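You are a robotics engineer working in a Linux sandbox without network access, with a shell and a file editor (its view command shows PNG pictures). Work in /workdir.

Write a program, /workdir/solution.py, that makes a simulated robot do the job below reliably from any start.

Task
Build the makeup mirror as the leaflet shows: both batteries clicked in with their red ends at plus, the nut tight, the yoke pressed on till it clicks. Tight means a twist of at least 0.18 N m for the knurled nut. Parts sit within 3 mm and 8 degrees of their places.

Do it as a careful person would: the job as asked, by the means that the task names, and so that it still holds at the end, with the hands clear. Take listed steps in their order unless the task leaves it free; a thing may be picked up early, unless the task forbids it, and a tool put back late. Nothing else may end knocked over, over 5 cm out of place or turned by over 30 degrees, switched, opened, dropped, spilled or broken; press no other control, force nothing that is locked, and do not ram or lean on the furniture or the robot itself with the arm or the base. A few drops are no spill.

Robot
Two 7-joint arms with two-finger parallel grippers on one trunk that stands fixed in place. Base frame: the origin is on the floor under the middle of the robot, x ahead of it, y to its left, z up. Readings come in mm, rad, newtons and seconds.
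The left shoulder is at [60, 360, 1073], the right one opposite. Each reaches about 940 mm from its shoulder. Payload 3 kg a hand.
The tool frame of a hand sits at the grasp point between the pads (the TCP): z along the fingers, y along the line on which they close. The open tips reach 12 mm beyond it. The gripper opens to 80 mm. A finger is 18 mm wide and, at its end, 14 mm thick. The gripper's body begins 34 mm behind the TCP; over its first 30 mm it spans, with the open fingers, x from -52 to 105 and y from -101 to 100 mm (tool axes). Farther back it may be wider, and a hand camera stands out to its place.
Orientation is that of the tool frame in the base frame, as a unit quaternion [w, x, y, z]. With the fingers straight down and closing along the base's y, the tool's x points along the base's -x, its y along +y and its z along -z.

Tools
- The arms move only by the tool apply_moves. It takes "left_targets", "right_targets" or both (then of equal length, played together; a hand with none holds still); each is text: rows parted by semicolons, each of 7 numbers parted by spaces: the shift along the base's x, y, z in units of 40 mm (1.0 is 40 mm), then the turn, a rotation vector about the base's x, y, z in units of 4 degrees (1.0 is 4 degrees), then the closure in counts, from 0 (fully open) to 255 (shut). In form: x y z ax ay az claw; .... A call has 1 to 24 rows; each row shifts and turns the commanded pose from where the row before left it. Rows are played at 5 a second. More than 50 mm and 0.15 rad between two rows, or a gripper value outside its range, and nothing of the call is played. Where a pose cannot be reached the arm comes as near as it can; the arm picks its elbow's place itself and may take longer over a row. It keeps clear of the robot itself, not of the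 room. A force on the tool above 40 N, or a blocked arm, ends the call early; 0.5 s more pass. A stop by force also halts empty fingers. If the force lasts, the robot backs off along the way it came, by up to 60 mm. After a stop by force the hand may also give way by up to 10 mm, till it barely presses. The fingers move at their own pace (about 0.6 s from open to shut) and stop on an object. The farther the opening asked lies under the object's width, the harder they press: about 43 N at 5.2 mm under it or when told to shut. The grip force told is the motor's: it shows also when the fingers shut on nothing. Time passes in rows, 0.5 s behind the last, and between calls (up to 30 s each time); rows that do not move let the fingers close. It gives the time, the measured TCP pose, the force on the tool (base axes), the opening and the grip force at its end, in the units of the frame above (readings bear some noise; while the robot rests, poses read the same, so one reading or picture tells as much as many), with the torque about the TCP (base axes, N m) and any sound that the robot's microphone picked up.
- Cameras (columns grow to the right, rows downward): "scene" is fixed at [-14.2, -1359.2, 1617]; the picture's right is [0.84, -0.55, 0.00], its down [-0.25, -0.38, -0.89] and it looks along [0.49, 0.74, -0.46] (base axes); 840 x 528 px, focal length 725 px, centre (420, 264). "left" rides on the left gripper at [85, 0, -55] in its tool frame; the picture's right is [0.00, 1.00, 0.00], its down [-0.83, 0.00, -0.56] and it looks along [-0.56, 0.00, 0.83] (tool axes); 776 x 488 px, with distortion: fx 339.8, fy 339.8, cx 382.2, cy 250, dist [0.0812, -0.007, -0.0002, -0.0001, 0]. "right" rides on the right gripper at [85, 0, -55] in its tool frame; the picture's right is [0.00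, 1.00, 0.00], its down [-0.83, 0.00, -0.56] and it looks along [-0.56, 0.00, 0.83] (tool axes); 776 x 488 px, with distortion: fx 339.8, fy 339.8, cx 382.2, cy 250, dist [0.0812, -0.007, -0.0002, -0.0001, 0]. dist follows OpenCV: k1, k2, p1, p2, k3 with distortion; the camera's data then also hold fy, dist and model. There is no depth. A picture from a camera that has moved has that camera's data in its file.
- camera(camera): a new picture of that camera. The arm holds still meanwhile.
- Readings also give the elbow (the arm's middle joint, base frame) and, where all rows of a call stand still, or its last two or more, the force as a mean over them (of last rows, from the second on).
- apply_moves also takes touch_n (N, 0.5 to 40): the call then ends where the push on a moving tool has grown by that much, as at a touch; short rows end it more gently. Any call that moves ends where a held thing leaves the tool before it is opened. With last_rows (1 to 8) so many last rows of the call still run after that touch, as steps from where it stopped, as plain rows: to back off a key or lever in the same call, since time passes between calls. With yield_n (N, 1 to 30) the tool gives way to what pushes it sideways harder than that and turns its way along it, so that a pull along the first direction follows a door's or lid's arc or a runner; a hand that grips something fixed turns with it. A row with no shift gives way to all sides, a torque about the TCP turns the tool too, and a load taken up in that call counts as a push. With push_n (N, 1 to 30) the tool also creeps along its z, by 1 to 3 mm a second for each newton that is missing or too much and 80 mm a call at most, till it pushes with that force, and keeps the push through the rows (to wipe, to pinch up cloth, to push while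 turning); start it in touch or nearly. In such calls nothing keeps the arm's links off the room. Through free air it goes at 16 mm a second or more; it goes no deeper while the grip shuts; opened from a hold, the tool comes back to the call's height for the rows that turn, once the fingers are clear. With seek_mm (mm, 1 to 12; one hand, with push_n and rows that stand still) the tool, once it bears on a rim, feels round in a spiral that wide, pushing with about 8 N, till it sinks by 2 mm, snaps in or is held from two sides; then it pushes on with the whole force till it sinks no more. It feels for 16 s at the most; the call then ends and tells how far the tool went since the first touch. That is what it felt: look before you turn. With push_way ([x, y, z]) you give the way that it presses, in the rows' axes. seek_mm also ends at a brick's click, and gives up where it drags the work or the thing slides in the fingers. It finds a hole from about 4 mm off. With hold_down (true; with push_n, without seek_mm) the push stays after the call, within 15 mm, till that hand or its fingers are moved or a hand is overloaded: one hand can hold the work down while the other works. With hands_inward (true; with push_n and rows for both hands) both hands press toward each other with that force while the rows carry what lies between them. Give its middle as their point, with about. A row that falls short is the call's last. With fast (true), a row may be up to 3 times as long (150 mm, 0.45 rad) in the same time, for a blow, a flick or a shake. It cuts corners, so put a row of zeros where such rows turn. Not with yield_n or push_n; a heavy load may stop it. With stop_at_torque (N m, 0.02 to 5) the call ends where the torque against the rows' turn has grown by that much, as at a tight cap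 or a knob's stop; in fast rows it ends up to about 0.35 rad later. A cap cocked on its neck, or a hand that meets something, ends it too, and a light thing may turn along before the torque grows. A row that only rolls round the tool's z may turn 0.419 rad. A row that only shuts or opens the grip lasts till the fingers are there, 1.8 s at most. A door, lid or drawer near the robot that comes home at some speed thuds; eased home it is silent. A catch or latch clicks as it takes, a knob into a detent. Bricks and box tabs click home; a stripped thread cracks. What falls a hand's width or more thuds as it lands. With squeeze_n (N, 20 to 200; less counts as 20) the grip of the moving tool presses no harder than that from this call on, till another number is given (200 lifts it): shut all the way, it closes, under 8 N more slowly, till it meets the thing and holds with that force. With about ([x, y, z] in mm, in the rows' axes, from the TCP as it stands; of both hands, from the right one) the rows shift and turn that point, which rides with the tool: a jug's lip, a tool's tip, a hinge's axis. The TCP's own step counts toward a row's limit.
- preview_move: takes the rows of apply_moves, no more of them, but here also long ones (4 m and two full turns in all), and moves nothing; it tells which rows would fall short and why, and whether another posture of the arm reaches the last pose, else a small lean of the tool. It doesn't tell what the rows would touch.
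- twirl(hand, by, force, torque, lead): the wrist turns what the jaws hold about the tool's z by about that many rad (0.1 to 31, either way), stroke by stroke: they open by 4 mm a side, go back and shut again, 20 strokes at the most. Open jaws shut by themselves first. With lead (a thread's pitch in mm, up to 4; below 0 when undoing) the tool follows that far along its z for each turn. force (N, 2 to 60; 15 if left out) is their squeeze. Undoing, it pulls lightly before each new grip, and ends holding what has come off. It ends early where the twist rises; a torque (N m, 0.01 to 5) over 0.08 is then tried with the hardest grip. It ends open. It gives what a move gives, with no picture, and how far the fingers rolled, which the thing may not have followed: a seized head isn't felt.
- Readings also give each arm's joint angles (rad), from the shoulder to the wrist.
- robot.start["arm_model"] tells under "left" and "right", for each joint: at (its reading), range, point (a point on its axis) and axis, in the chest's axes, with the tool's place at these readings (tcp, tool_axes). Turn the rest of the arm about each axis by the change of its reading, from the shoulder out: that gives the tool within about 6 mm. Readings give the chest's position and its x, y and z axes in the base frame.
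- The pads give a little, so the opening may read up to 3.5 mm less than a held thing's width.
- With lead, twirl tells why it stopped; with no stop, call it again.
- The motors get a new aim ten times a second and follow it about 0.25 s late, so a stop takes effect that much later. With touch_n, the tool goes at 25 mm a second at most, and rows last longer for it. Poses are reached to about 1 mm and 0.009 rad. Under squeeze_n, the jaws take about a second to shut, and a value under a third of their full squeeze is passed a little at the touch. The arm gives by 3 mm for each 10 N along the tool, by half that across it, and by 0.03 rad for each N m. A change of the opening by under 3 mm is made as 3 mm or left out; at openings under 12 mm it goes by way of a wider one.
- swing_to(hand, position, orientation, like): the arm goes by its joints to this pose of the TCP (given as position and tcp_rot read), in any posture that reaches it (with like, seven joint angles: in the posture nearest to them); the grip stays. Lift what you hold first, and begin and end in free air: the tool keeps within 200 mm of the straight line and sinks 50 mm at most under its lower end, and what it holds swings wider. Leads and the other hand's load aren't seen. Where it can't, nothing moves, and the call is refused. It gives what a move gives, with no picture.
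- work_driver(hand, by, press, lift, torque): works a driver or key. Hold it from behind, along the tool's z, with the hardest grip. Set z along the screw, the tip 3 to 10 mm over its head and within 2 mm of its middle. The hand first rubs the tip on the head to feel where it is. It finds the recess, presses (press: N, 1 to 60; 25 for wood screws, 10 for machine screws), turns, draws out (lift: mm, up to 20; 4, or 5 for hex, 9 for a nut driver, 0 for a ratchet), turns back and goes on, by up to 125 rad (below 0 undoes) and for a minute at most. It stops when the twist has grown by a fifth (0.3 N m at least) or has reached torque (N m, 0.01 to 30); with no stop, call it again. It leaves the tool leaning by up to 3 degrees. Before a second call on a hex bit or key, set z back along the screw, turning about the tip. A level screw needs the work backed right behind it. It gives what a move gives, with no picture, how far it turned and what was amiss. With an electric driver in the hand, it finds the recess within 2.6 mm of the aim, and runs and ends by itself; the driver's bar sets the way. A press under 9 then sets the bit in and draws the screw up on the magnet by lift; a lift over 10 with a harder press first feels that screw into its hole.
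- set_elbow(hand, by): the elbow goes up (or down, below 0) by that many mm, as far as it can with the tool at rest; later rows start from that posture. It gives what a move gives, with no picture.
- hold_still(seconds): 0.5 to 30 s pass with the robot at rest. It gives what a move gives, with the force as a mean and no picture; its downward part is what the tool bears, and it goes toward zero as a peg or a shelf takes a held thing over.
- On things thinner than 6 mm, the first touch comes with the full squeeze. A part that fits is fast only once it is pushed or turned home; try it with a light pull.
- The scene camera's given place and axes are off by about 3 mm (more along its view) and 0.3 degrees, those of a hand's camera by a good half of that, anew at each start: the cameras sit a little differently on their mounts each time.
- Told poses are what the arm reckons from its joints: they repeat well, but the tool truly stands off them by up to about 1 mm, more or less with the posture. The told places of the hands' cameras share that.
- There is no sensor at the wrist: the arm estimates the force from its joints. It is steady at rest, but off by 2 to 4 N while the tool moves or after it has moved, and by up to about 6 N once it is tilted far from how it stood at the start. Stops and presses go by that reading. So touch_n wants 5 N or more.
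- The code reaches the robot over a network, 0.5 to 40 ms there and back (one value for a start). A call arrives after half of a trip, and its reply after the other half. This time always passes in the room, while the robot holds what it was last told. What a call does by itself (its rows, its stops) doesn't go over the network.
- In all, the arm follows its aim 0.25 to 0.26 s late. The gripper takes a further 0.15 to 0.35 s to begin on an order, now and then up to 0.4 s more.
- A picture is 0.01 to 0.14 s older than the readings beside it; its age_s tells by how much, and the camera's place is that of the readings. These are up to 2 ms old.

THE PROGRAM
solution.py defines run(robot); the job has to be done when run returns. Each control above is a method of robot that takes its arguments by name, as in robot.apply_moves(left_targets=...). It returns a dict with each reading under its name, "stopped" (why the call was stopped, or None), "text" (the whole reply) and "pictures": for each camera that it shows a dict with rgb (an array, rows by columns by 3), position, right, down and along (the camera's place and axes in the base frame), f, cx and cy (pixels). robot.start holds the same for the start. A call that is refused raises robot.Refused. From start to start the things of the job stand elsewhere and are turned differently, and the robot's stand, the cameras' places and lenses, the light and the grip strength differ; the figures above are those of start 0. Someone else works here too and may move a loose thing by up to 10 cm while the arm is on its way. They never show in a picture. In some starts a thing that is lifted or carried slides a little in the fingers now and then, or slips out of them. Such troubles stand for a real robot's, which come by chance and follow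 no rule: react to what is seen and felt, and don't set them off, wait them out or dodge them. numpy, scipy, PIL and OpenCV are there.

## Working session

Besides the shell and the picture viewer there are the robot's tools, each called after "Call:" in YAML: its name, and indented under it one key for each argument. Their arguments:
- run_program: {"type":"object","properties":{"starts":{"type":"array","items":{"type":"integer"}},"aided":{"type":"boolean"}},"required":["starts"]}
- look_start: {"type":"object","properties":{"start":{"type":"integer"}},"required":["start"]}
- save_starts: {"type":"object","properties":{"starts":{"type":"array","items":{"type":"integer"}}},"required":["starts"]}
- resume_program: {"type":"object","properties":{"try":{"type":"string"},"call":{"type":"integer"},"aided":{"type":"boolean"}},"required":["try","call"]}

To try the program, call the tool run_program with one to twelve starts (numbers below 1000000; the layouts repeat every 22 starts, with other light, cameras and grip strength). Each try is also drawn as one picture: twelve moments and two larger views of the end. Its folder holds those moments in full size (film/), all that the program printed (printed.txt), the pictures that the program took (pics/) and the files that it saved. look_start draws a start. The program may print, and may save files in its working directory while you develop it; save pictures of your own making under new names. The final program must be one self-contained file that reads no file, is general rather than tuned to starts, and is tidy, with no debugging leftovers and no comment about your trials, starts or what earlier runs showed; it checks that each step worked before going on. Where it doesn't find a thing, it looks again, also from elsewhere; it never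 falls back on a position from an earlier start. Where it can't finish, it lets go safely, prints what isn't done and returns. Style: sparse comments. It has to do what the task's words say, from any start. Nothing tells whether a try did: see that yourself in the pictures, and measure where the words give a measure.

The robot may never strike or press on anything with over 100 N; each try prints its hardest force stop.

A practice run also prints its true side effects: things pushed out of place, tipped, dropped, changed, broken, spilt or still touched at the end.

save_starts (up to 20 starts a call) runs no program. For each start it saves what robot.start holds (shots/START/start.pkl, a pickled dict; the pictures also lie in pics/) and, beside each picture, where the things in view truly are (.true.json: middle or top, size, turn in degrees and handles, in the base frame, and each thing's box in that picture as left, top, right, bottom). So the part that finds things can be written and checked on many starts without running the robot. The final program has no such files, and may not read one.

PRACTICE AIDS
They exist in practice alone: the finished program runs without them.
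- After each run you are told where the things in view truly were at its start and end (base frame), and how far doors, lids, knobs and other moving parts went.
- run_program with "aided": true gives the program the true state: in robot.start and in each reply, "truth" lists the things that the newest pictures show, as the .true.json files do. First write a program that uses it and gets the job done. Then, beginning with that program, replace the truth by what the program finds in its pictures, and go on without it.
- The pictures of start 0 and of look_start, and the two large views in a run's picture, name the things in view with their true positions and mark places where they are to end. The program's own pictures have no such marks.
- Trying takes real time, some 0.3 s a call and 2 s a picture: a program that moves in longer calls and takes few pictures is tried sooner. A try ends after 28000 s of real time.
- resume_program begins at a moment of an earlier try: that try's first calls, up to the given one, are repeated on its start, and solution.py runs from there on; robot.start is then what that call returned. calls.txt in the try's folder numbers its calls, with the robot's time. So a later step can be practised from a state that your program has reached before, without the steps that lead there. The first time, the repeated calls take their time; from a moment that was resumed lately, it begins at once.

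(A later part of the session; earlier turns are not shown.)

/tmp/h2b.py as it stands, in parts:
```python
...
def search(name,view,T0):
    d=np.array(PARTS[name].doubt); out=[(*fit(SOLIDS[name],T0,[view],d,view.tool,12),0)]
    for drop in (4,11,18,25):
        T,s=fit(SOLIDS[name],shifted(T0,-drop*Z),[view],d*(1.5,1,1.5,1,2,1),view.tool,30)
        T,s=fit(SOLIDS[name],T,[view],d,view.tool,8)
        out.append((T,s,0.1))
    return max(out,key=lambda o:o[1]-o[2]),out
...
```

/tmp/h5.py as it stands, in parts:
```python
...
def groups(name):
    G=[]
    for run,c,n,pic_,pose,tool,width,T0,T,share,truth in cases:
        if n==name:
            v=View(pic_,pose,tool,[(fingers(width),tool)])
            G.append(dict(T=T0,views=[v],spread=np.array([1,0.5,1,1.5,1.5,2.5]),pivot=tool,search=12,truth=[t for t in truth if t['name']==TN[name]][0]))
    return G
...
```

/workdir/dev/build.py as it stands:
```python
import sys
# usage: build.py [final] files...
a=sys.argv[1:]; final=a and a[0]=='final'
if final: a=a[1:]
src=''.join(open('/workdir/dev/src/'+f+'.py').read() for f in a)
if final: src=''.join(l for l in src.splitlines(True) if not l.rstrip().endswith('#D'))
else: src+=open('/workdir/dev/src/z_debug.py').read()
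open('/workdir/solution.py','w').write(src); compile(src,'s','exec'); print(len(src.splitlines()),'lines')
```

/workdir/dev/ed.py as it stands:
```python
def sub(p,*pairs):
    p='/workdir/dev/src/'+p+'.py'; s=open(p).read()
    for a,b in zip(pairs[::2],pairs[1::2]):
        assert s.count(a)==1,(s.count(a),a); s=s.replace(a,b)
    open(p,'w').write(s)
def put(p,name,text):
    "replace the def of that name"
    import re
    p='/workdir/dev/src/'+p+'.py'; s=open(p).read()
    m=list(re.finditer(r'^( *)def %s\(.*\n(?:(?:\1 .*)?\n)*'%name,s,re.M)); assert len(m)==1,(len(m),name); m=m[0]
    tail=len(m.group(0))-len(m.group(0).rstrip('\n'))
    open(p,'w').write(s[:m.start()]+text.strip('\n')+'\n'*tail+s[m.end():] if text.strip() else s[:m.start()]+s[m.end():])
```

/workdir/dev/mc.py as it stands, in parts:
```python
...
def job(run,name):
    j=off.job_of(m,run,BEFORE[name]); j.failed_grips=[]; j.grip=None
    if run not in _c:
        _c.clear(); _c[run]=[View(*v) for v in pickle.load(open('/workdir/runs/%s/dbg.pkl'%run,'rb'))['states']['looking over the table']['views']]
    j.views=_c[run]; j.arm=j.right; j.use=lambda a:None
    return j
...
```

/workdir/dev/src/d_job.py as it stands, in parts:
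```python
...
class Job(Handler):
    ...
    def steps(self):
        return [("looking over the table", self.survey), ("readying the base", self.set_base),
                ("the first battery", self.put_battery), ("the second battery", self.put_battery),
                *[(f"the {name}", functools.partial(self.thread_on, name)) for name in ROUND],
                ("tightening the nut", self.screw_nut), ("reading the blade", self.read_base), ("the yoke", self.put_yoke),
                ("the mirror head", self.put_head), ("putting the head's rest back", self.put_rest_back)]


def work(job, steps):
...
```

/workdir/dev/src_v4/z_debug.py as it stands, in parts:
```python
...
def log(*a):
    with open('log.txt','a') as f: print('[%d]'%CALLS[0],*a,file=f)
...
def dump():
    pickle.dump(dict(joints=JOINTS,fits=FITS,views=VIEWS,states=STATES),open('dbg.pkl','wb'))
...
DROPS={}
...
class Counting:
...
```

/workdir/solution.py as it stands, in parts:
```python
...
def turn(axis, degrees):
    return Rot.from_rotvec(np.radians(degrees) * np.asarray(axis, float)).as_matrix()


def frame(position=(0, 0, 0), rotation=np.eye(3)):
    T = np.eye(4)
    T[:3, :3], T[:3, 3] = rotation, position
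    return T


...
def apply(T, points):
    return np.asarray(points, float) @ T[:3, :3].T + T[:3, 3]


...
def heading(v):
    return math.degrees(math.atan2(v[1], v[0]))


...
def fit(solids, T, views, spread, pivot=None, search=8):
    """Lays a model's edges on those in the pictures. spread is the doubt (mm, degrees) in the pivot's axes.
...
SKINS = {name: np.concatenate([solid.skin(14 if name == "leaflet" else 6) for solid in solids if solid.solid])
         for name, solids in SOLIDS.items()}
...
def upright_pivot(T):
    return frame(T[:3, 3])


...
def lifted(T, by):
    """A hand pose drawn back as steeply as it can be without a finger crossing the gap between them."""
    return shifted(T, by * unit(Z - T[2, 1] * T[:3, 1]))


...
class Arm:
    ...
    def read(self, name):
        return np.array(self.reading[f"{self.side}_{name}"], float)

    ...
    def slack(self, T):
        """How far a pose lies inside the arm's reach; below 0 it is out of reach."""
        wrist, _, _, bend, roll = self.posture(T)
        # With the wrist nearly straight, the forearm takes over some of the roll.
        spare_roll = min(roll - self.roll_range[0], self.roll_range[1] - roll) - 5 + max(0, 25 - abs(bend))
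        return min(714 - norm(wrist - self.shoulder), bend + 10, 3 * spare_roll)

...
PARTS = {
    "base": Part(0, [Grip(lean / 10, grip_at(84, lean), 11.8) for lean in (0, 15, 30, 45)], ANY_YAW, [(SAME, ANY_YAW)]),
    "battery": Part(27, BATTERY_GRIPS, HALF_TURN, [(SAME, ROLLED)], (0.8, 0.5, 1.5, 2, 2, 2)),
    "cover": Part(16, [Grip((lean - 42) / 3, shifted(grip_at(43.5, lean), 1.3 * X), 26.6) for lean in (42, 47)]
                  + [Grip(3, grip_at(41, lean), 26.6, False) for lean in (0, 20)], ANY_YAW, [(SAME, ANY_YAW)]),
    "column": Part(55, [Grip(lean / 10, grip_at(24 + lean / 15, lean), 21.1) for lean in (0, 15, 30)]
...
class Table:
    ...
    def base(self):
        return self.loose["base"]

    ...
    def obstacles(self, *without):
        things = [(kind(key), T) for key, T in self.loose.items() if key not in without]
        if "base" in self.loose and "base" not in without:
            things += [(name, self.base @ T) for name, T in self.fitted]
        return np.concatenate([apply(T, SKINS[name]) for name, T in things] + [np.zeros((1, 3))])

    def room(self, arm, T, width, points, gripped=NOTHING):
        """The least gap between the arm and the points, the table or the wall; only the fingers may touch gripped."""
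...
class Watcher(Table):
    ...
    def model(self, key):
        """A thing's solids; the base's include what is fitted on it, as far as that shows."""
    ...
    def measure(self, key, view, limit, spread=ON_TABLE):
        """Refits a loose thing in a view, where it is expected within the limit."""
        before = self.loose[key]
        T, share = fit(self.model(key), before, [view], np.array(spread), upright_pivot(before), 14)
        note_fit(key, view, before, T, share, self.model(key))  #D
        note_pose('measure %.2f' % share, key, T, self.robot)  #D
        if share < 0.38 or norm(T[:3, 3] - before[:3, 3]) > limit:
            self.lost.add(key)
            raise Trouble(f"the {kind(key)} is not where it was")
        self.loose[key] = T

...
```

```bash
cd /workdir; cat dev/slips.py; python3 dev/slips.py | tail -70
```

```text
import glob,re,sys
for f in sorted(glob.glob('/workdir/runs/%s*/log.txt'%(sys.argv[1] if len(sys.argv)>1 else '0'))):
    L=open(f).read().split('\n'); grip=None
    for i,l in enumerate(L):
        if ' mv ' not in l: 
            if 'TROUBLE' in l and 'slipped out' in l or 'slid in the' in l: print(f.split('/')[-2],l[:90])
            continue
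        t=int(re.search(r' t(\d+)',l)[1]); 
        if 'left the tool' in l or ('passed its limit' in l and 'touch_n' not in l):
            # find the rise after the last grip
            j=i
            while j>0 and not ('touch_n=10' in L[j-2] and ' mv ' in L[j-1] and re.search(r't\d+ 2 \(',L[j-1])): j-=1
            t0=int(re.search(r' t(\d+)',L[j-1])[1]) if j else -1
            z0=float(re.search(r'\(\S+ \S+ (\S+)\)',L[j-1])[1]) if j else 0; p=re.search(r'\((\S+) (\S+) (\S+)\)',l); p0=re.search(r'\((\S+) (\S+) (\S+)\)',L[j-1]) if j else p
            tr=next((x for x in L[i:i+3] if 'TROUBLE' in x),'')
            print(f.split('/')[-2],tr.split('TROUBLE')[-1].split(' stopped')[0],'dt',t-t0,'dz %.0f'%(float(p[3])-z0),'dxy %.0f'%(((float(p[1])-float(p0[1]))**2+(float(p[2])-float(p0[2]))**2)**.5),re.search(r'row \d+',l)[0],'LIMIT' if 'limit' in l else '')
016_start3  dt 21 dz 23 dxy 226 row 4 LIMIT
016_start3  dt 17 dz 23 dxy 208 row 5 LIMIT
017_start3  dt 18 dz 23 dxy 208 row 5 LIMIT
020_start3  dt 440 dz 755 dxy 0 row 9 LIMIT
020_start3  dt 446 dz 755 dxy 0 row 9 LIMIT
021_start3  dt 445 dz 755 dxy 0 row 9 LIMIT
021_start3  dt 450 dz 755 dxy 0 row 9 LIMIT
023_start1  the nut dt 1 dz 26 dxy 0 row 5 
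023_start9  dt 30 dz 119 dxy 196 row 1 
023_start9 [170] TROUBLE the cover the cover slipped out
025_start5  the cover dt 4 dz 83 dxy 94 row 6 
025_start5  the nut dt 4 dz 90 dxy 193 row 12 
026_start6  the second battery dt 5 dz 138 dxy 181 row 15 
027_start11  dt 3 dz 125 dxy 0 row 4 
027_start11  the nut dt 2 dz 25 dxy 0 row 5 
027_start14  the column dt 1 dz 24 dxy 0 row 5 
027_start14  dt 4 dz 148 dxy 0 row 6 
027_start14  the nut dt 4 dz 143 dxy 0 row 6 
028_start11 [221] TROUBLE the mirror head the head slid in the fingers
028_start11  the mirror head dt 2 dz 25 dxy 1 row 5 
028_start16  the first battery dt 3 dz 138 dxy 2 row 6 
028_start9  readying the base dt 4 dz 56 dxy 37 row 4 
028_start9 [48] TROUBLE readying the base the base slipped out
032_start1  readying the base dt 1 dz 18 dxy 1 row 5 LIMIT
032_start1  the nut dt 2 dz 26 dxy 0 row 5 
032_start16  the first battery dt 3 dz 27 dxy 57 row 7 
032_start16  the yoke dt 1 dz 25 dxy 0 row 5 
033_start2  the second battery dt 6 dz 54 dxy 301 row 19 
033_start2  the column dt 4 dz 104 dxy 74 row 6 
033_start4  the first battery dt 4 dz 83 dxy 248 row 11 
033_start4  the second battery dt 7 dz 105 dxy 281 row 20 
034_start21  the yoke dt 3 dz 52 dxy 18 row 3 
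034_start6  the column dt 5 dz 42 dxy 225 row 10 
```

```bash
cd /workdir; cat > /tmp/e.py <<'EOF'
exec(open('/workdir/dev/ed.py').read())
sub('d_job','''        T, share = fit(self.model(key), before, [view], np.array(spread), upright_pivot(before), 14)
''','''        for wide in (1, 3):
            T, share = fit(self.model(key), before, [view], np.multiply(spread, (wide, wide, 1, 1, 1, 1)), upright_pivot(before), 14 * wide)
            if share > 0.38:
                break
''')
EOF
python3 /tmp/e.py; python3 dev/build.py final a_vision a2_parts b_arm c_plan d_job e_run; grep -n "log(\|note_\|#D\|drop_test\|save_state" solution.py
```

```text
1819 lines
381:    r, g, b = cv2.split(np.log((smooth + 4) / np.float32(wood + 4)))
```

Call:
run_program:
  starts: [1000,1001,1002]

```text
start 1000: the program ran to its end; ended at 424 s after 282 calls; force stops 0; side effects: none; picture: runs/035_start1000/film.png
truly, at the start (base frame, mm): mirror base middle [738.0, -209.0, 794.0], turned 2.0 degrees; battery cover middle [781.0, 86.0, 759.0], turned 95.0 degrees; column middle [643.0, -235.0, 752.0], turned 101.0 degrees; mirror head middle [847.0, -400.0, 813.0], turned -98.0 degrees; battery middle [571.0, 15.0, 755.0], turned -94.0 degrees; battery middle [615.0, 12.0, 755.0], turned 86.0 degrees; knurled nut middle [667.0, 197.0, 746.0], turned 63.0 degrees; yoke middle [610.0, -363.0, 797.0], turned -118.0 degrees; yoke rest middle [610.0, -363.0, 752.0], turned -118.0 degrees; battery rest middle [593.0, 14.0, 746.0], turned -94.0 degrees; mirror rest middle [847.0, -400.0, 779.0], turned -98.0 degrees
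truly, at the end (base frame, mm): mirror base middle [733.0, -212.0, 794.0], turned -7.0 degrees; battery cover middle [733.0, -211.0, 775.0], turned 13.0 degrees; column middle [733.0, -212.0, 807.0], turned 93.0 degrees; mirror head middle [732.0, -212.0, 919.0], turned -7.0 degrees; battery middle [736.0, -185.0, 767.0], turned -7.0 degrees; battery middle [729.0, -239.0, 767.0], turned -7.0 degrees; knurled nut middle [733.0, -212.0, 826.0], turned -88.0 degrees; yoke middle [733.0, -212.0, 880.0], turned 173.0 degrees; yoke rest middle [608.0, -363.0, 752.0], turned -119.0 degrees
The mirror is built.

start 1001: the program ran to its end; ended at 420 s after 287 calls; force stops 0; side effects: none; picture: runs/035_start1001/film.png
truly, at the start (base frame, mm): mirror base middle [691.0, -214.0, 794.0], turned -147.0 degrees; battery cover middle [500.0, -159.0, 759.0], turned 17.0 degrees; column middle [675.0, 206.0, 752.0], turned 72.0 degrees; mirror head middle [704.0, -482.0, 813.0], turned -88.0 degrees; battery middle [586.0, 112.0, 755.0], turned -106.0 degrees; battery middle [629.0, 101.0, 755.0], turned 74.0 degrees; knurled nut middle [576.0, 224.0, 746.0], turned -29.0 degrees; yoke middle [542.0, -436.0, 797.0], turned -104.0 degrees; battery rest middle [607.0, 106.0, 746.0], turned -106.0 degrees; yoke rest middle [542.0, -436.0, 752.0], turned -104.0 degrees; mirror rest middle [704.0, -482.0, 779.0], turned -88.0 degrees
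truly, at the end (base frame, mm): mirror base middle [691.0, -216.0, 794.0], turned -158.0 degrees; battery cover middle [690.0, -217.0, 775.0], turned 54.0 degrees; column middle [691.0, -216.0, 807.0], turned -24.0 degrees; mirror head middle [690.0, -216.0, 919.0], turned 23.0 degrees; battery middle [681.0, -191.0, 767.0], turned -159.0 degrees; battery middle [701.0, -242.0, 767.0], turned -159.0 degrees; knurled nut middle [691.0, -216.0, 826.0], turned -90.0 degrees; yoke middle [691.0, -216.0, 880.0], turned -157.0 degrees; yoke rest middle [542.0, -436.0, 752.0], turned -107.0 degrees; mirror rest middle [704.0, -482.0, 779.0], turned -88.0 degrees
The mirror is built.

start 1002: the program ran to its end; ended at 425 s after 288 calls; force stops 0; side effects: none; picture: runs/035_start1002/film.png
truly, at the start (base frame, mm): mirror base middle [698.0, -190.0, 794.0], turned -177.0 degrees; battery cover middle [699.0, 260.0, 759.0], turned -6.0 degrees; column middle [637.0, -59.0, 752.0], turned -178.0 degrees; mirror head middle [695.0, -435.0, 813.0], turned -62.0 degrees; battery middle [629.0, 99.0, 755.0], turned -119.0 degrees; battery middle [667.0, 78.0, 755.0], turned 61.0 degrees; knurled nut middle [525.0, 221.0, 746.0], turned 68.0 degrees; yoke middle [525.0, -286.0, 797.0], turned -98.0 degrees; battery rest middle [648.0, 89.0, 746.0], turned -119.0 degrees; yoke rest middle [525.0, -286.0, 752.0], turned -98.0 degrees; mirror rest middle [695.0, -435.0, 779.0], turned -62.0 degrees; mirror leaflet middle [964.0, 33.0, 873.0], turned -96.0 degrees
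truly, at the end (base frame, mm): mirror base middle [702.0, -189.0, 794.0], turned 169.0 degrees; battery cover middle [702.0, -189.0, 775.0], turned -134.0 degrees; column middle [702.0, -189.0, 807.0], turned 160.0 degrees; mirror head middle [703.0, -189.0, 919.0], turned -10.0 degrees; battery middle [697.0, -216.0, 767.0], turned 168.0 degrees; battery middle [707.0, -163.0, 767.0], turned 170.0 degrees; knurled nut middle [702.0, -189.0, 826.0], turned -15.0 degrees; yoke middle [702.0, -189.0, 880.0], turned -10.0 degrees; mirror rest middle [695.0, -435.0, 779.0], turned -62.0 degrees; yoke rest middle [526.0, -286.0, 752.0], turned -103.0 degrees
The mirror is built.
```

```bash
cd /workdir; cp solution.py dev/final_v5.py; cp -r dev/src dev/src_v5; dev/mk; grep -ho "heard[^']*" runs/0*/log.txt | sort | uniq -c; cat > /tmp/t2.py <<'EOF'
exec(open('/workdir/dev/mc.py').read().split("if __name__")[0])
for run,xy,yaw in (('028_start11',(819,-341),174),('028_start12',(762,-328),70),('028_start18',(804,-351),-172),('028_start18',(804,-372),169),('028_start19',(899,-368),16)):
    j=job(run,'head'); T=frame((*xy,748.2),turn(Z,yaw)@turn(X,90)); j.loose['head']=T
    print(run,{k:v[:2,3].round() for k,v in j.loose.items()}, heading(j.loose['head rest'][:,0]), heading(j.base[:,0]))
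    pts=j.obstacles('head'); gr=apply(T,SKINS['head'])
    for g in PARTS['head'].grips[-4:]:
        o=[]
        for spin in PARTS['head'].turns:
            pose=T@spin@g.pose
            if pose[2,2]<-.5: o.append('slack %.0f room %s'%(j.right.slack(pose),[round(j.room(j.right,lifted(pose,up),g.width+9,pts,gr)) for up in (0,12,30,55)]))
        print('  ',o)
EOF
python3 /tmp/t2.py
```

```text
1915 lines
    138 heard: snap
     15 heard: thud
028_start11 {'leaflet': array([823., 134.]), 'base': array([ 687., -213.]), 'head': array([ 819., -341.]), 'head rest': array([ 703., -482.]), 'yoke rest': array([ 542., -436.]), 'battery rest': array([607., 106.])} 91.76984957041441 -168.29210545251394
   ['slack -208 room [5, 23, 32, 32]', 'slack -21 room [-16, -13, -13, -4]']
   ['slack -116 room [5, 32, 32, 32]', 'slack 15 room [-12, -9, -6, 12]']
   ['slack -34 room [7, 32, 32, 32]', 'slack 49 room [-3, 5, 11, 21]']
   ['slack -34 room [7, 32, 32, 32]', 'slack 49 room [-3, 5, 11, 21]']
028_start12 {'leaflet': array([872.,  43.]), 'base': array([ 699., -191.]), 'head': array([ 762., -328.]), 'head rest': array([ 695., -436.]), 'yoke rest': array([ 525., -286.]), 'battery rest': array([648.,  88.])} 117.56998292488214 171.64082989427376
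   ['slack 60 room [-14, -6, 0, 7]', 'slack -33 room [-15, -10, -12, -17]']
   ['slack 46 room [-13, -13, -3, 20]', 'slack 19 room [-19, -19, -19, -18]']
   ['slack 20 room [-13, -12, 0, 25]', 'slack 56 room [-4, -4, -4, -4]']
   ['slack 47 room [-13, -12, 0, 25]', 'slack -11 room [-4, -4, -4, -4]']
028_start18 {'leaflet': array([1044.,  -18.]), 'base': array([ 717., -258.]), 'head': array([ 804., -351.]), 'head rest': array([ 839., -520.]), 'yoke rest': array([ 666., -481.]), 'battery rest': array([697., -51.])} 100.99297330901616 -136.66331854605147
   ['slack -193 room [5, 23, 32, 32]', 'slack -23 room [-9, -1, -2, -18]']
   ['slack -101 room [5, 32, 32, 32]', 'slack 9 room [-11, -17, -21, -13]']
   ['slack -19 room [2, 10, 23, 32]', 'slack 47 room [-20, -11, -13, -9]']
   ['slack -19 room [2, 10, 23, 32]', 'slack 47 room [-20, -11, -13, -9]']
028_start18 {'leaflet': array([1044.,  -18.]), 'base': array([ 717., -258.]), 'head': array([ 804., -372.]), 'head rest': array([ 839., -520.]), 'yoke rest': array([ 666., -481.]), 'battery rest': array([697., -51.])} 100.99297330901616 -136.66331854605147
   ['slack -192 room [5, 19, 26, 32]', 'slack -22 room [-16, -16, -20, -22]']
   ['slack -100 room [5, 16, 18, 32]', 'slack 15 room [-22, -22, -22, -22]']
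   ['slack -18 room [-5, 0, 0, 24]', 'slack 47 room [-19, -8, 0, 7]']
   ['slack -18 room [-5, 0, 0, 24]', 'slack 47 room [-19, -8, 0, 7]']
028_start19 {'leaflet': array([920.,  92.]), 'head': array([ 899., -368.]), 'head rest': array([ 774., -378.]), 'yoke rest': array([ 572., -417.]), 'battery rest': array([609.,  53.]), 'base': array([ 753., -175.])} 77.85922216470294 -110.5772397754355
   ['slack 31 room [-17, -13, -8, 8]', 'slack -281 room [5, 23, 32, 32]']
   ['slack -18 room [-13, -13, -6, 17]', 'slack -191 room [5, 32, 32, 32]']
   ['slack 18 room [-10, -10, 1, 26]', 'slack -111 room [7, 32, 32, 32]']
   ['slack 19 room [-10, -10, 1, 26]', 'slack -111 room [7, 32, 32, 32]']
```

```bash
cd /workdir; cat > dev/src/x1.py <<'EOF'

def run(robot):
    robot=Counting(robot); job=Job(robot); t=_time.time()
    rng=np.random.default_rng(int(abs(robot.start['right_position'][0])*10)+SEED)
    for n in STRESS: DROPS[n]=[rng.uniform(*SPAN)]
    try: work(job, job.steps())
    except Exception: log(traceback.format_exc()); print(traceback.format_exc()[-400:])
    log('real time %.0f'%(_time.time()-t)); dump()
STRESS=('head',); SPAN=(.3,.8); SEED=1
EOF
dev/mk
```

```text
1915 lines
```

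Call:
run_program:
  starts: [3,4,7,10,12,18]
  aided: true

```text
start 3: the program ran to its end; ended at 464 s after 324 calls; force stops 0; side effects: none; picture: runs/036_start3/film.png
truly, at the start (base frame, mm): mirror base middle [674.0, -212.0, 794.0], turned -101.0 degrees; battery cover middle [723.0, 16.0, 759.0], turned -101.0 degrees; column middle [566.0, -121.0, 752.0], turned 26.0 degrees; mirror head middle [774.0, -492.0, 813.0], turned -81.0 degrees; battery middle [552.0, -18.0, 755.0], turned -90.0 degrees; battery middle [596.0, -18.0, 755.0], turned 90.0 degrees; knurled nut middle [590.0, 173.0, 746.0], turned -120.0 degrees; yoke middle [596.0, -417.0, 797.0], turned -103.0 degrees; yoke rest middle [596.0, -417.0, 752.0], turned -103.0 degrees; mirror rest middle [774.0, -492.0, 779.0], turned -81.0 degrees; battery rest middle [574.0, -18.0, 746.0], turned -90.0 degrees
truly, at the end (base frame, mm): mirror base middle [672.0, -214.0, 794.0], turned -104.0 degrees; battery cover middle [672.0, -214.0, 775.0], turned -100.0 degrees; column middle [672.0, -214.0, 807.0], turned 13.0 degrees; mirror head middle [672.0, -214.0, 919.0], turned -104.0 degrees; battery middle [699.0, -220.0, 767.0], turned -103.0 degrees; battery middle [646.0, -207.0, 767.0], turned -105.0 degrees; knurled nut middle [672.0, -214.0, 826.0], turned -155.0 degrees; yoke middle [672.0, -214.0, 880.0], turned -104.0 degrees; yoke rest middle [596.0, -416.0, 752.0], turned -107.0 degrees
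the mirror head: dropped on purpose
The mirror is built.

start 4: the program ran to its end; ended at 636 s after 458 calls; force stops 0; side effects: none; picture: runs/036_start4/film.png
truly, at the start (base frame, mm): mirror base middle [767.0, -266.0, 794.0], turned -167.0 degrees; battery cover middle [770.0, 29.0, 759.0], turned -105.0 degrees; column middle [610.0, -154.0, 752.0], turned -73.0 degrees; mirror head middle [787.0, -490.0, 813.0], turned -59.0 degrees; battery middle [578.0, 15.0, 755.0], turned -103.0 degrees; battery middle [621.0, 5.0, 755.0], turned 77.0 degrees; knurled nut middle [738.0, 306.0, 746.0], turned -164.0 degrees; yoke middle [613.0, -415.0, 797.0], turned -116.0 degrees; battery rest middle [600.0, 10.0, 746.0], turned -103.0 degrees; yoke rest middle [613.0, -415.0, 752.0], turned -116.0 degrees
truly, at the end (base frame, mm): mirror base middle [769.0, -263.0, 794.0], turned -179.0 degrees; battery cover middle [769.0, -263.0, 775.0], turned 180.0 degrees; column middle [769.0, -263.0, 807.0], turned -104.0 degrees; mirror head middle [768.0, -263.0, 919.0], turned 4.0 degrees; knurled nut middle [769.0, -263.0, 826.0], turned 121.0 degrees; yoke middle [769.0, -263.0, 880.0], turned -176.0 degrees; yoke rest middle [613.0, -414.0, 752.0], turned -120.0 degrees
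the second battery: stopped in row 8 (right hand): the held thing left the tool; the comma
the cover: stopped in row 5 (right hand): the held thing left the tool; the comma
the nut: stopped in row 5 (left hand): the held thing left the tool; the comman
the mirror head: dropped on purpose
The mirror is built.

start 7: the program ran to its end; ended at 494 s after 334 calls; force stops 0; side effects: none; picture: runs/036_start7/film.png
truly, at the start (base frame, mm): mirror base middle [783.0, -191.0, 794.0], turned -130.0 degrees; battery cover middle [680.0, 264.0, 759.0], turned 67.0 degrees; column middle [785.0, 50.0, 752.0], turned 140.0 degrees; mirror head middle [837.0, -406.0, 813.0], turned -69.0 degrees; battery middle [663.0, 19.0, 755.0], turned -53.0 degrees; battery middle [698.0, 45.0, 755.0], turned 127.0 degrees; knurled nut middle [548.0, 128.0, 746.0], turned 151.0 degrees; yoke middle [582.0, -273.0, 797.0], turned -78.0 degrees; yoke rest middle [582.0, -273.0, 752.0], turned -78.0 degrees; battery rest middle [680.0, 32.0, 746.0], turned -53.0 degrees; mirror leaflet middle [967.0, 179.0, 873.0], turned -100.0 degrees
truly, at the end (base frame, mm): mirror base middle [786.0, -181.0, 794.0], turned -170.0 degrees; battery cover middle [786.0, -180.0, 775.0], turned -73.0 degrees; column middle [786.0, -180.0, 807.0], turned 33.0 degrees; mirror head middle [785.0, -181.0, 919.0], turned 11.0 degrees; battery middle [791.0, -207.0, 767.0], turned -169.0 degrees; battery middle [781.0, -154.0, 767.0], turned -169.0 degrees; knurled nut middle [786.0, -181.0, 826.0], turned 85.0 degrees; yoke middle [786.0, -181.0, 880.0], turned -169.0 degrees; yoke rest middle [580.0, -273.0, 752.0], turned -80.0 degrees
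the mirror head: dropped on purpose
The mirror is built.

start 10: the program ran to its end; ended at 2026 s after 1023 calls; force stops 1, the hardest at 40 N; side effects: none; picture: runs/036_start10/film.png
truly, at the start (base frame, mm): mirror base middle [738.0, -209.0, 794.0], turned 2.0 degrees; battery cover middle [781.0, 86.0, 759.0], turned 95.0 degrees; column middle [643.0, -235.0, 752.0], turned 101.0 degrees; mirror head middle [847.0, -400.0, 813.0], turned -98.0 degrees; battery middle [571.0, 15.0, 755.0], turned -94.0 degrees; battery middle [615.0, 12.0, 755.0], turned 86.0 degrees; knurled nut middle [667.0, 197.0, 746.0], turned 63.0 degrees; yoke middle [610.0, -363.0, 797.0], turned -118.0 degrees; battery rest middle [593.0, 14.0, 746.0], turned -94.0 degrees; yoke rest middle [610.0, -363.0, 752.0], turned -118.0 degrees
truly, at the end (base frame, mm): mirror base middle [736.0, -213.0, 794.0], turned -26.0 degrees; battery cover middle [735.0, -212.0, 775.0], turned 92.0 degrees; column middle [736.0, -212.0, 807.0], turned -100.0 degrees; mirror head middle [554.0, -130.0, 798.0], turned 0.0 degrees; battery middle [724.0, -237.0, 767.0], turned -26.0 degrees; battery middle [748.0, -189.0, 767.0], turned -27.0 degrees; knurled nut middle [736.0, -213.0, 826.0], turned -114.0 degrees; yoke middle [736.0, -213.0, 880.0], turned -26.0 degrees; yoke rest middle [602.0, -362.0, 752.0], turned -115.0 degrees
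the column: stopped in row 6 (right hand): the held thing left the tool; the comma
the column: the column is not on the base
the column: the column is not where it was
the column: the column is not where it was
the mirror head: dropped on purpose
the mirror head: the head cannot be gripped where it is
the mirror head: the head cannot be gripped where it is
the mirror head: the head cannot be gripped where it is
the mirror head: the head cannot be gripped where it is
the mirror head: the head cannot be gripped where it is
the mirror head: the head cannot be gripped where it is
the mirror head: the head is not where it was
the mirror head: the head was not found
the mirror head: the head was not found
Not done: the mirror head, putting the head's rest back

start 12: the program ran to its end; ended at 645 s after 419 calls; force stops 0; side effects: none; picture: runs/036_start12/film.png
truly, at the start (base frame, mm): mirror base middle [698.0, -190.0, 794.0], turned -177.0 degrees; battery cover middle [699.0, 260.0, 759.0], turned -5.0 degrees; column middle [637.0, -59.0, 752.0], turned -178.0 degrees; mirror head middle [695.0, -435.0, 813.0], turned -62.0 degrees; battery middle [629.0, 100.0, 755.0], turned -119.0 degrees; battery middle [667.0, 78.0, 755.0], turned 61.0 degrees; knurled nut middle [525.0, 222.0, 746.0], turned 68.0 degrees; yoke middle [525.0, -286.0, 797.0], turned -98.0 degrees; yoke rest middle [525.0, -286.0, 752.0], turned -98.0 degrees; mirror rest middle [695.0, -435.0, 779.0], turned -62.0 degrees; battery rest middle [648.0, 89.0, 746.0], turned -119.0 degrees
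truly, at the end (base frame, mm): mirror base middle [697.0, -190.0, 794.0], turned 140.0 degrees; battery cover middle [697.0, -190.0, 775.0], turned -165.0 degrees; column middle [697.0, -190.0, 807.0], turned 129.0 degrees; mirror head middle [776.0, -304.0, 748.0], turned -44.0 degrees; battery middle [680.0, -211.0, 767.0], turned 140.0 degrees; battery middle [714.0, -169.0, 767.0], turned 141.0 degrees; knurled nut middle [697.0, -190.0, 826.0], turned -43.0 degrees; yoke middle [697.0, -190.0, 880.0], turned -38.0 degrees; mirror rest middle [694.0, -436.0, 779.0], turned -62.0 degrees; yoke rest middle [525.0, -284.0, 752.0], turned -100.0 degrees
the mirror head: dropped on purpose
the mirror head: the head cannot be gripped where it is
the mirror head: the head cannot be gripped where it is
the mirror head: the head cannot be gripped where it is
the mirror head: the head cannot be gripped where it is
the mirror head: the head cannot be gripped where it is
the mirror head: the head cannot be gripped where it is
the mirror head: the head cannot be gripped where it is
the mirror head: the head cannot be gripped where it is
the mirror head: the head cannot be gripped where it is
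Not done: the mirror head, putting the head's rest back

start 18: the program ran to its end; ended at 1082 s after 635 calls; force stops 0; side effects: none; picture: runs/036_start18/film.png
truly, at the start (base frame, mm): mirror base middle [715.0, -262.0, 794.0], turned -121.0 degrees; battery cover middle [728.0, 106.0, 759.0], turned 170.0 degrees; column middle [622.0, 82.0, 752.0], turned 12.0 degrees; mirror head middle [841.0, -520.0, 813.0], turned -79.0 degrees; battery middle [679.0, -38.0, 755.0], turned -126.0 degrees; battery middle [715.0, -64.0, 755.0], turned 54.0 degrees; knurled nut middle [621.0, 222.0, 746.0], turned 83.0 degrees; yoke middle [667.0, -481.0, 797.0], turned -88.0 degrees; battery rest middle [697.0, -51.0, 746.0], turned -126.0 degrees; yoke rest middle [667.0, -481.0, 752.0], turned -88.0 degrees
truly, at the end (base frame, mm): mirror base middle [711.0, -268.0, 794.0], turned -122.0 degrees; battery cover middle [712.0, -268.0, 775.0], turned 146.0 degrees; column middle [711.0, -268.0, 807.0], turned -29.0 degrees; mirror head middle [635.0, 96.0, 748.0], turned 1.0 degrees; battery middle [688.0, -254.0, 769.0], turned -123.0 degrees; battery middle [734.0, -283.0, 767.0], turned -123.0 degrees; knurled nut middle [711.0, -268.0, 826.0], turned -87.0 degrees; yoke middle [711.0, -268.0, 880.0], turned -123.0 degrees; yoke rest middle [669.0, -481.0, 752.0], turned -90.0 degrees
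the mirror head: dropped on purpose
the mirror head: the head cannot be gripped where it is
the mirror head: the head cannot be gripped where it is
the mirror head: the head cannot be gripped where it is
the mirror head: the head cannot be gripped where it is
the mirror head: the head cannot be gripped where it is
the mirror head: the head cannot be gripped where it is
the mirror head: the head cannot be gripped where it is
the mirror head: the head cannot be gripped where it is
the mirror head: the head cannot be gripped where it is
Not done: the mirror head, putting the head's rest back
```

```bash
cd /workdir; for d in runs/03[46]_*; do echo $d $(grep -E "\] (click|seat battery)" $d/log.txt | sed -E 's/\[[0-9]+\] //; s/height //; s/seat battery//' | tr '\n' ';'); done; dev/lg 036_start18 "===== readying" 200 | awk '/===== the second battery/{exit} {print}' | grep -v "way \|^ " | tail -62
```

```text
runs/034_start0 click True 0.5; 0.68 (-0.9 -0.9 1.9 0.0 0.2 0.2);click True 0.9; 0.83 (-0.5 -0.6 -1.1 0.0 0.1 0.1);click True 1.2;
runs/034_start20 click True 0.8; 0.72 (-0.7 -0.7 0.9 0.0 0.4 -0.4);click True 0.6; 0.76 (-0.6 -0.5 -1.6 0.0 0.1 0.0);click True 1.2;
runs/034_start21 click True 0.8; 0.78 (-1.1 1.0 1.9 0.0 0.3 0.2);click True 1.3; 0.75 (-0.8 -1.0 2.2 0.0 -0.1 0.7);click True 1.5;
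runs/034_start30 click True 0.4; 0.73 (-0.8 0.9 1.2 -0.0 0.3 -0.4);click True 0.4; 0.76 (-1.0 -0.7 1.5 0.0 -0.2 0.2);click True 0.7;
runs/034_start5 click True 0.3; 0.74 (-0.6 -0.1 0.5 -0.0 0.1 0.5);click True 0.5; 0.78 (-1.1 1.0 1.6 -0.0 0.2 0.1);click True 1.6;
runs/034_start6 click True 0.4; 0.73 (-0.9 -0.8 2.0 0.0 0.2 -0.3);click True 1.4; 0.85 (-0.4 -0.4 -1.4 0.0 -0.0 -0.6);click True 1.7;
runs/036_start10 click True 0.9; 0.71 (-0.8 -0.6 0.6 0.0 0.1 -0.5);click True 0.5; 0.73 (-0.4 -0.6 -1.0 0.0 0.3 0.1);click True 1.3;
runs/036_start12 click True 1.1; 0.77 (-0.9 -0.9 1.7 0.0 0.1 0.5);click True 0.9; 0.72 (-0.8 0.4 -0.3 -0.0 -0.0 -0.6);click True 2.1;
runs/036_start18 click True 0.7; 0.79 (-0.8 -0.9 1.5 -0.0 0.8 -0.5);click True 4.3; 0.76 (2.5 0.3 1.2 0.0 2.4 4.0);click True 1.8;
runs/036_start3 click True 0.5; 0.75 (-0.8 -0.8 1.3 0.0 -0.1 0.4);click True 0.6; 0.72 (-1.1 0.9 1.3 -0.0 0.1 -1.6);click True 0.7;
runs/036_start4 click True 0.9; 0.85 (-0.6 -0.3 -1.1 0.0 0.2 0.4);click True 0.9; 0.76 (-1.2 -1.2 1.9 -0.0 -0.0 0.6);click True 1.5;
runs/036_start7 click True 1.4; 0.80 (-3.5 0.2 -0.9 -0.0 -2.1 -4.6);click True 0.4; 0.69 (2.2 -0.0 -0.5 0.0 2.4 -4.0);click True 0.8;
[26] held battery (716.4 -61.4 777.8) 54.6 err (0.4 1.6 -2.2) yaw -0.4
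[31]   mv r t60 30 (738.5 -274.1 814.0) y-30 e (1.0 1.4 -0.5) 0.4 F (0.8 0.1 0.7) Tz 0.20 w49.4  
[32] look r ..|battery (739 -274 806) y-121 t3
[32] hold battery 0.65 0.63 (-0.3 0.3 -0.2 -0.6 -0.4 -0.1) (-2.7 -0.1 1.7 0.3 -4.9 0.9)
[32] held battery (737.5 -272.8 804.5) -120.1 err (-1.5 1.2 -1.5) yaw 0.9
[32] measure 0.73 base (714.5 -261.7 738.6) -121.2 err (-0.6 0.1 -0.9) yaw -0.2
[33]   mv r t60 1 (737.7 -277.5 813.5) y-32 e (-0.0 -1.1 0.7) 0.3 F (0.7 0.3 -0.5) Tz 0.00 w49.4  
[34]   mv r t62 1 (737.3 -275.7 798.3) y-31 e (-0.4 0.7 -0.5) 0.3 F (0.6 -0.1 1.6) Tz 0.19 w49.4 touch_n=10 
[35]   mv r t62 1 (738.4 -276.1 791.1) y-32 e (0.7 0.3 0.3) 0.4 F (0.4 0.7 0.7) Tz 0.14 w49.4 touch_n=10 
[36]   mv r t65 9 (738.6 -276.2 783.7) y-31 e (0.2 -0.1 6.6) 0.3 F (0.7 -0.6 1.6) Tz 0.12 w49.4 touch_n=6 ['stopped in row 7: touch
[37]   mv r t66 2 (737.6 -276.2 784.0) y-32 e (-1.0 0.0 0.3) 0.3 F (1.1 -0.9 0.5) Tz 0.12 w57.4  
[38]   mv r t67 1 (738.0 -276.5 793.5) y-32 e (0.4 -0.3 -0.5) 0.1 F (-0.1 0.9 -0.5) Tz -0.11 w57.4  
[39]   mv r t68 1 (739.0 -276.8 795.7) y-31 e (-0.3 0.1 0.2) 0.2 F (-0.3 -1.0 -0.9) Tz -0.01 w57.4  
[40]   mv r t69 2 (739.0 -276.6 795.8) y-31 e (0.0 0.2 0.1) 0.0 F (-0.3 -0.7 -0.9) Tz -0.01 w0.0  
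[41]   mv r t71 9 (740.2 -276.9 791.3) y-31 e (1.2 -0.3 9.5) 0.0 F (0.2 -0.1 0.2) Tz 0.00 w0.0 touch_n=6 ['stopped in row 6: touch
[42]   mv r t75 21 (741.5 -278.3 785.2) y-31 e (1.3 -1.4 15.9) 0.5 F (0.7 -0.5 4.6) Tz 0.25 w0.0 touch_n=24 ['heard: snap', 'stopped in row 18: touch
[42] click True height 0.7
[43]   mv r t76 1 (741.9 -278.9 799.3) y-31 e (0.4 -0.6 -0.9) 0.1 F (-0.5 0.1 -1.5) Tz 0.09 w0.0  
[44]   mv r t78 5 (741.8 -278.6 849.5) y-31 e (-0.1 0.3 0.2) 0.2 F (0.6 0.0 -0.3) Tz -0.06 w80.0  
[45] look r ..|battery (739 -276 767) y-122 t21
[45] measure 0.85 base (714.6 -261.4 738.9) -121.0 err (-0.6 0.6 -0.6) yaw -0.0
[45] seat battery 0.79 (-0.8 -0.9 1.5 -0.0 0.8 -0.5)
[45] note battery 2 (737.2 -274.2 767.5) -121.5 err (-1.8 1.8 0.5) yaw 0.5
[45] red ends (0.00 1.00)
[45] ===== the first battery
[47] plan right battery 1 9.4 w 49.5 yaw 144 tilt 0 yaw 149 tilt 5
[51]   mv r t86 32 (677.8 -36.5 832.5) y144 e (-1.2 1.2 0.1) 0.3 F (-0.1 -0.1 0.2) Tz 0.26 w80.0  
[52] look r ..|battery (679 -38 755) y-126 t9
[52] measure 0.82 battery 1 (681.6 -36.5 754.0) -125.7 err (2.6 1.5 -1.0) yaw 0.3
[53]   mv r t88 5 (681.7 -36.1 784.4) y144 e (0.1 0.3 -0.0) 0.3 F (0.0 0.9 0.1) Tz 0.07 w80.0  
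[54] look r ..|battery (679 -38 755) y-126 t9
[54] measure 0.79 battery 1 (680.4 -36.2 753.2) -125.9 err (1.4 1.8 -1.8) yaw 0.1
[55]   mv r t89 2 (681.7 -36.3 784.3) y144 e (0.0 -0.2 -0.1) 0.0 F (0.1 0.8 0.2) Tz 0.07 w58.0  
[56]   mv r t91 7 (680.7 -36.8 762.6) y144 e (0.3 -0.6 0.2) 0.2 F (0.7 0.8 0.4) Tz 0.03 w58.0 touch_n=10 
[57]   mv r t93 2 (679.8 -36.3 762.4) y144 e (-0.9 0.5 -0.2) 0.0 F (0.8 0.9 -0.5) Tz 0.15 w49.4  
[58]   mv r t94 5 (680.4 -36.5 787.7) y144 e (0.6 -0.2 0.3) 0.0 F (0.2 0.7 -0.7) Tz -0.05 w49.4  
[59] look r ..|battery (680 -36 780) y-126 t10
[59] hold battery 0.91 0.92 (-1.5 -0.0 0.9 0.2 -1.5 -0.3) (-1.6 0.0 1.2 0.0 -3.5 -0.5)
[59] held battery (680.6 -34.0 777.4) -125.5 err (0.6 2.0 -2.6) yaw 0.5
[63]   mv r t99 15 (691.4 -247.7 813.9) y148 e (-0.4 0.1 -0.2) 0.4 F (0.2 0.9 0.3) Tz 0.11 w49.4  
[64] look r ..|battery (739 -276 767) y-122 t21
[64] hold battery 0.62 0.63 (-0.1 -0.3 -0.1 0.2 -0.1 -0.3) (-2.8 0.2 2.1 -0.5 -4.8 -1.1)
[64] held battery (694.2 -246.7 804.8) -121.5 err (2.2 1.3 -1.2) yaw 0.5
[64] measure 0.69 base (716.8 -261.0 738.8) -120.9 err (1.7 0.9 -0.7) yaw 0.1
[65]   mv r t100 1 (692.7 -246.6 813.4) y149 e (-0.1 0.5 0.5) 0.4 F (0.0 1.7 0.5) Tz -0.07 w49.4  
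[66]   mv r t101 1 (693.8 -247.3 799.0) y149 e (1.0 -0.2 0.1) 0.4 F (0.7 -0.1 -0.3) Tz -0.09 w49.4 touch_n=10 
[67]   mv r t102 1 (692.3 -247.5 789.9) y149 e (-0.5 -0.4 -1.0) 0.2 F (0.6 0.3 -0.2) Tz 0.13 w49.4 touch_n=10 
[68]   mv r t102 1 (692.4 -247.4 791.3) y149 e (-0.4 -0.3 0.4) 0.3 F (0.9 0.5 -0.6) Tz 0.03 w49.4 touch_n=10 
[69]   mv r t104 9 (692.8 -246.8 785.5) y149 e (0.4 0.6 8.2) 0.0 F (0.4 0.9 0.4) Tz 0.22 w49.3 touch_n=6 ['stopped in row 7: touch
[70]   mv r t106 2 (692.8 -246.8 785.5) y149 e (0.0 0.0 0.0) 0.0 F (0.5 0.9 0.2) Tz 0.21 w57.4  
[71]   mv r t106 1 (692.6 -246.7 795.3) y149 e (-0.2 0.1 -0.2) 0.1 F (0.5 1.1 -0.2) Tz 0.03 w57.4  
[72]   mv r t107 1 (691.3 -246.7 795.7) y149 e (-0.5 -0.5 0.1) 0.3 F (0.6 1.4 0.2) Tz 0.01 w57.4  
[73]   mv r t109 2 (691.6 -246.2 796.6) y149 e (0.3 0.5 0.9) 0.3 F (0.6 1.5 1.1) Tz 0.01 w0.0  
[74]   mv r t111 9 (691.5 -246.3 788.9) y149 e (-0.1 -0.1 6.3) 0.1 F (0.0 1.6 0.1) Tz -0.09 w0.0 touch_n=6 ['heard: snap', 'stopped in row 8: touch
[74] click True height 4.3
[75]   mv r t112 1 (691.4 -245.8 804.3) y149 e (-0.1 0.5 0.4) 0.1 F (0.4 0.6 -0.9) Tz -0.12 w0.0  
[76]   mv r t113 5 (691.7 -246.6 853.8) y149 e (0.3 -0.8 -0.5) 0.2 F (0.4 1.1 -0.2) Tz -0.03 w80.0  
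[77] look r ..|battery (733 -282 767) y-114 t21
[77] measure 0.64 base (709.6 -270.2 738.8) -120.2 err (1.7 1.7 -0.7) yaw -7.2
[77] seat battery 0.76 (2.5 0.3 1.2 0.0 2.4 4.0)
[77] note battery 1 (685.3 -259.0 767.1) -116.3 err (1.3 2.0 -1.9) yaw -1.3
[77] red ends (0.00 1.00)
```

```bash
cd /workdir; dev/lg 036_start7 "===== readying" 170 | awk '/===== the second battery/{exit} {print}' | grep -v "way \|^ " | grep -E "touch_n=6|touch_n=24|measure.*base|held|seat|look.*base|snap"; echo; python3 - <<'EOF'
import glob,re
import numpy as np
rows=[]
for f in sorted(glob.glob('/workdir/runs/03*/log.txt')+glob.glob('/workdir/runs/02[6-9]*/log.txt')):
    L=open(f).read().split('\n')
    for i,l in enumerate(L):
        if 'seat battery' in l:
            seg=L[max(0,i-22):i+1]
            t=[x for x in seg if 'touch_n=6' in x]
            if len(t)<2: continue
            z=[float(re.search(r'\(\S+ \S+ (\S+)\)',x)[1]) for x in t[-2:]]
            b=[x for x in seg if 'measure' in x and ' base ' in x]
            p=[np.array(re.search(r'base \((\S+) (\S+) \S+\) (\S+)',x).groups(),float) for x in b[-2:]]
            c=[x for x in seg if 'click' in x][-1].split()[-1]
            y=b[-1].split()[-1]
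            if len(p)==2: rows.append((f.split('/')[-2],z,c,(p[1]-p[0]).round(1),y,'snap' in t[-1]))
for r in rows:
    if abs(r[3][:2]).max()>2.2 or abs(float(r[4]))>1.5 or r[5] or float(r[2])>2: print(*r)
print(len(rows)); Z=np.array([r[1] for r in rows]); print(np.percentile(Z,[0,5,25,50,75,95,100],axis=0))
EOF
```

```text
[26] held battery (696.7 44.2 779.5) 125.3 err (-1.3 -0.8 -0.5) yaw -1.7
[31] held battery (758.8 -174.2 804.2) -129.5 err (-2.2 -0.2 -0.8) yaw -0.5
[31] measure 0.67 base (781.3 -191.9 739.9) -130.2 err (-1.9 -1.1 0.4) yaw -0.2
[35]   mv r t60 9 (759.8 -174.5 784.2) y140 e (0.2 -0.4 6.9) 0.2 F (0.6 1.4 1.0) Tz -0.07 w49.6 touch_n=6 ['stopped in row 7: touch
[42]   mv r t67 9 (758.5 -173.5 796.0) y140 e (-0.1 0.1 13.4) 0.0 F (0.8 -0.7 1.2) Tz -0.08 w0.0 touch_n=6 ['stopped in row 4: touch
[43]   mv r t71 21 (759.0 -173.3 787.1) y140 e (0.5 0.2 13.1) 0.1 F (0.6 -0.3 4.4) Tz 0.03 w0.0 touch_n=24 ['heard: snap', 'stopped in row 21: touch
[46] measure 0.61 base (784.3 -182.5 740.0) -130.0 err (-1.7 -0.8 0.5) yaw 7.0
[46] seat battery 0.80 (-3.5 0.2 -0.9 -0.0 -2.1 -4.6)
[59] held battery (660.8 19.5 780.3) -52.3 err (-2.2 0.5 0.3) yaw 0.7
[64] held battery (805.1 -202.0 804.4) -131.2 err (0.1 -1.0 -0.6) yaw -0.2
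[64] measure 0.48 base (786.4 -182.8 739.7) -129.8 err (0.5 -0.8 0.2) yaw 7.2
[68]   mv r t97 9 (807.7 -200.9 784.0) y-39 e (0.5 -0.1 8.0) 0.0 F (1.1 0.4 -0.1) Tz -0.01 w49.6 touch_n=6 ['stopped in row 7: touch
[73]   mv r t103 9 (810.1 -201.3 793.7) y-40 e (0.9 -0.4 11.0) 0.3 F (1.4 0.9 1.7) Tz -0.06 w0.0 touch_n=6 ['stopped in row 6: touch
[74]   mv r t108 21 (811.6 -201.2 785.9) y-40 e (1.5 0.1 14.2) 0.6 F (-3.5 -3.0 22.0) Tz 0.05 w0.0 touch_n=24 ['heard: snap']
[77] measure 0.64 base (787.3 -181.3 739.5) -129.7 err (0.2 -1.1 0.0) yaw 6.3
[77] seat battery 0.69 (2.2 -0.0 -0.5 0.0 2.4 -4.0)

028_start13 [783.9, 791.0] 3.4 [-0.1  0.3  0.3] 0.5 False
028_start9 [784.5, 786.4] 0.9 [0.3 0.2 0.1] -0.1 True
033_start3 [784.2, 792.6] 2.5 [-0.3 -1.4  1.2] 0.2 False
034_start21 [784.0, 787.2] 1.3 [ 0.3 -0.4 -0.2] -0.1 True
034_start5 [784.6, 789.9] 0.5 [-3.3  0.3  2.4] -0.5 False
036_start18 [785.5, 788.9] 4.3 [-7.2 -9.2  0.7] -7.2 True
036_start7 [784.2, 796.0] 1.4 [3.  9.4 0.2] 7.0 False
036_start7 [784.0, 793.7] 0.4 [0.9 1.5 0.1] 6.3 False
84
[[783.3   786.4  ]
 [783.7   790.06 ]
 [784.    791.1  ]
 [784.3   791.65 ]
 [784.825 791.925]
 [785.585 793.07 ]
 [790.5   796.   ]]
```

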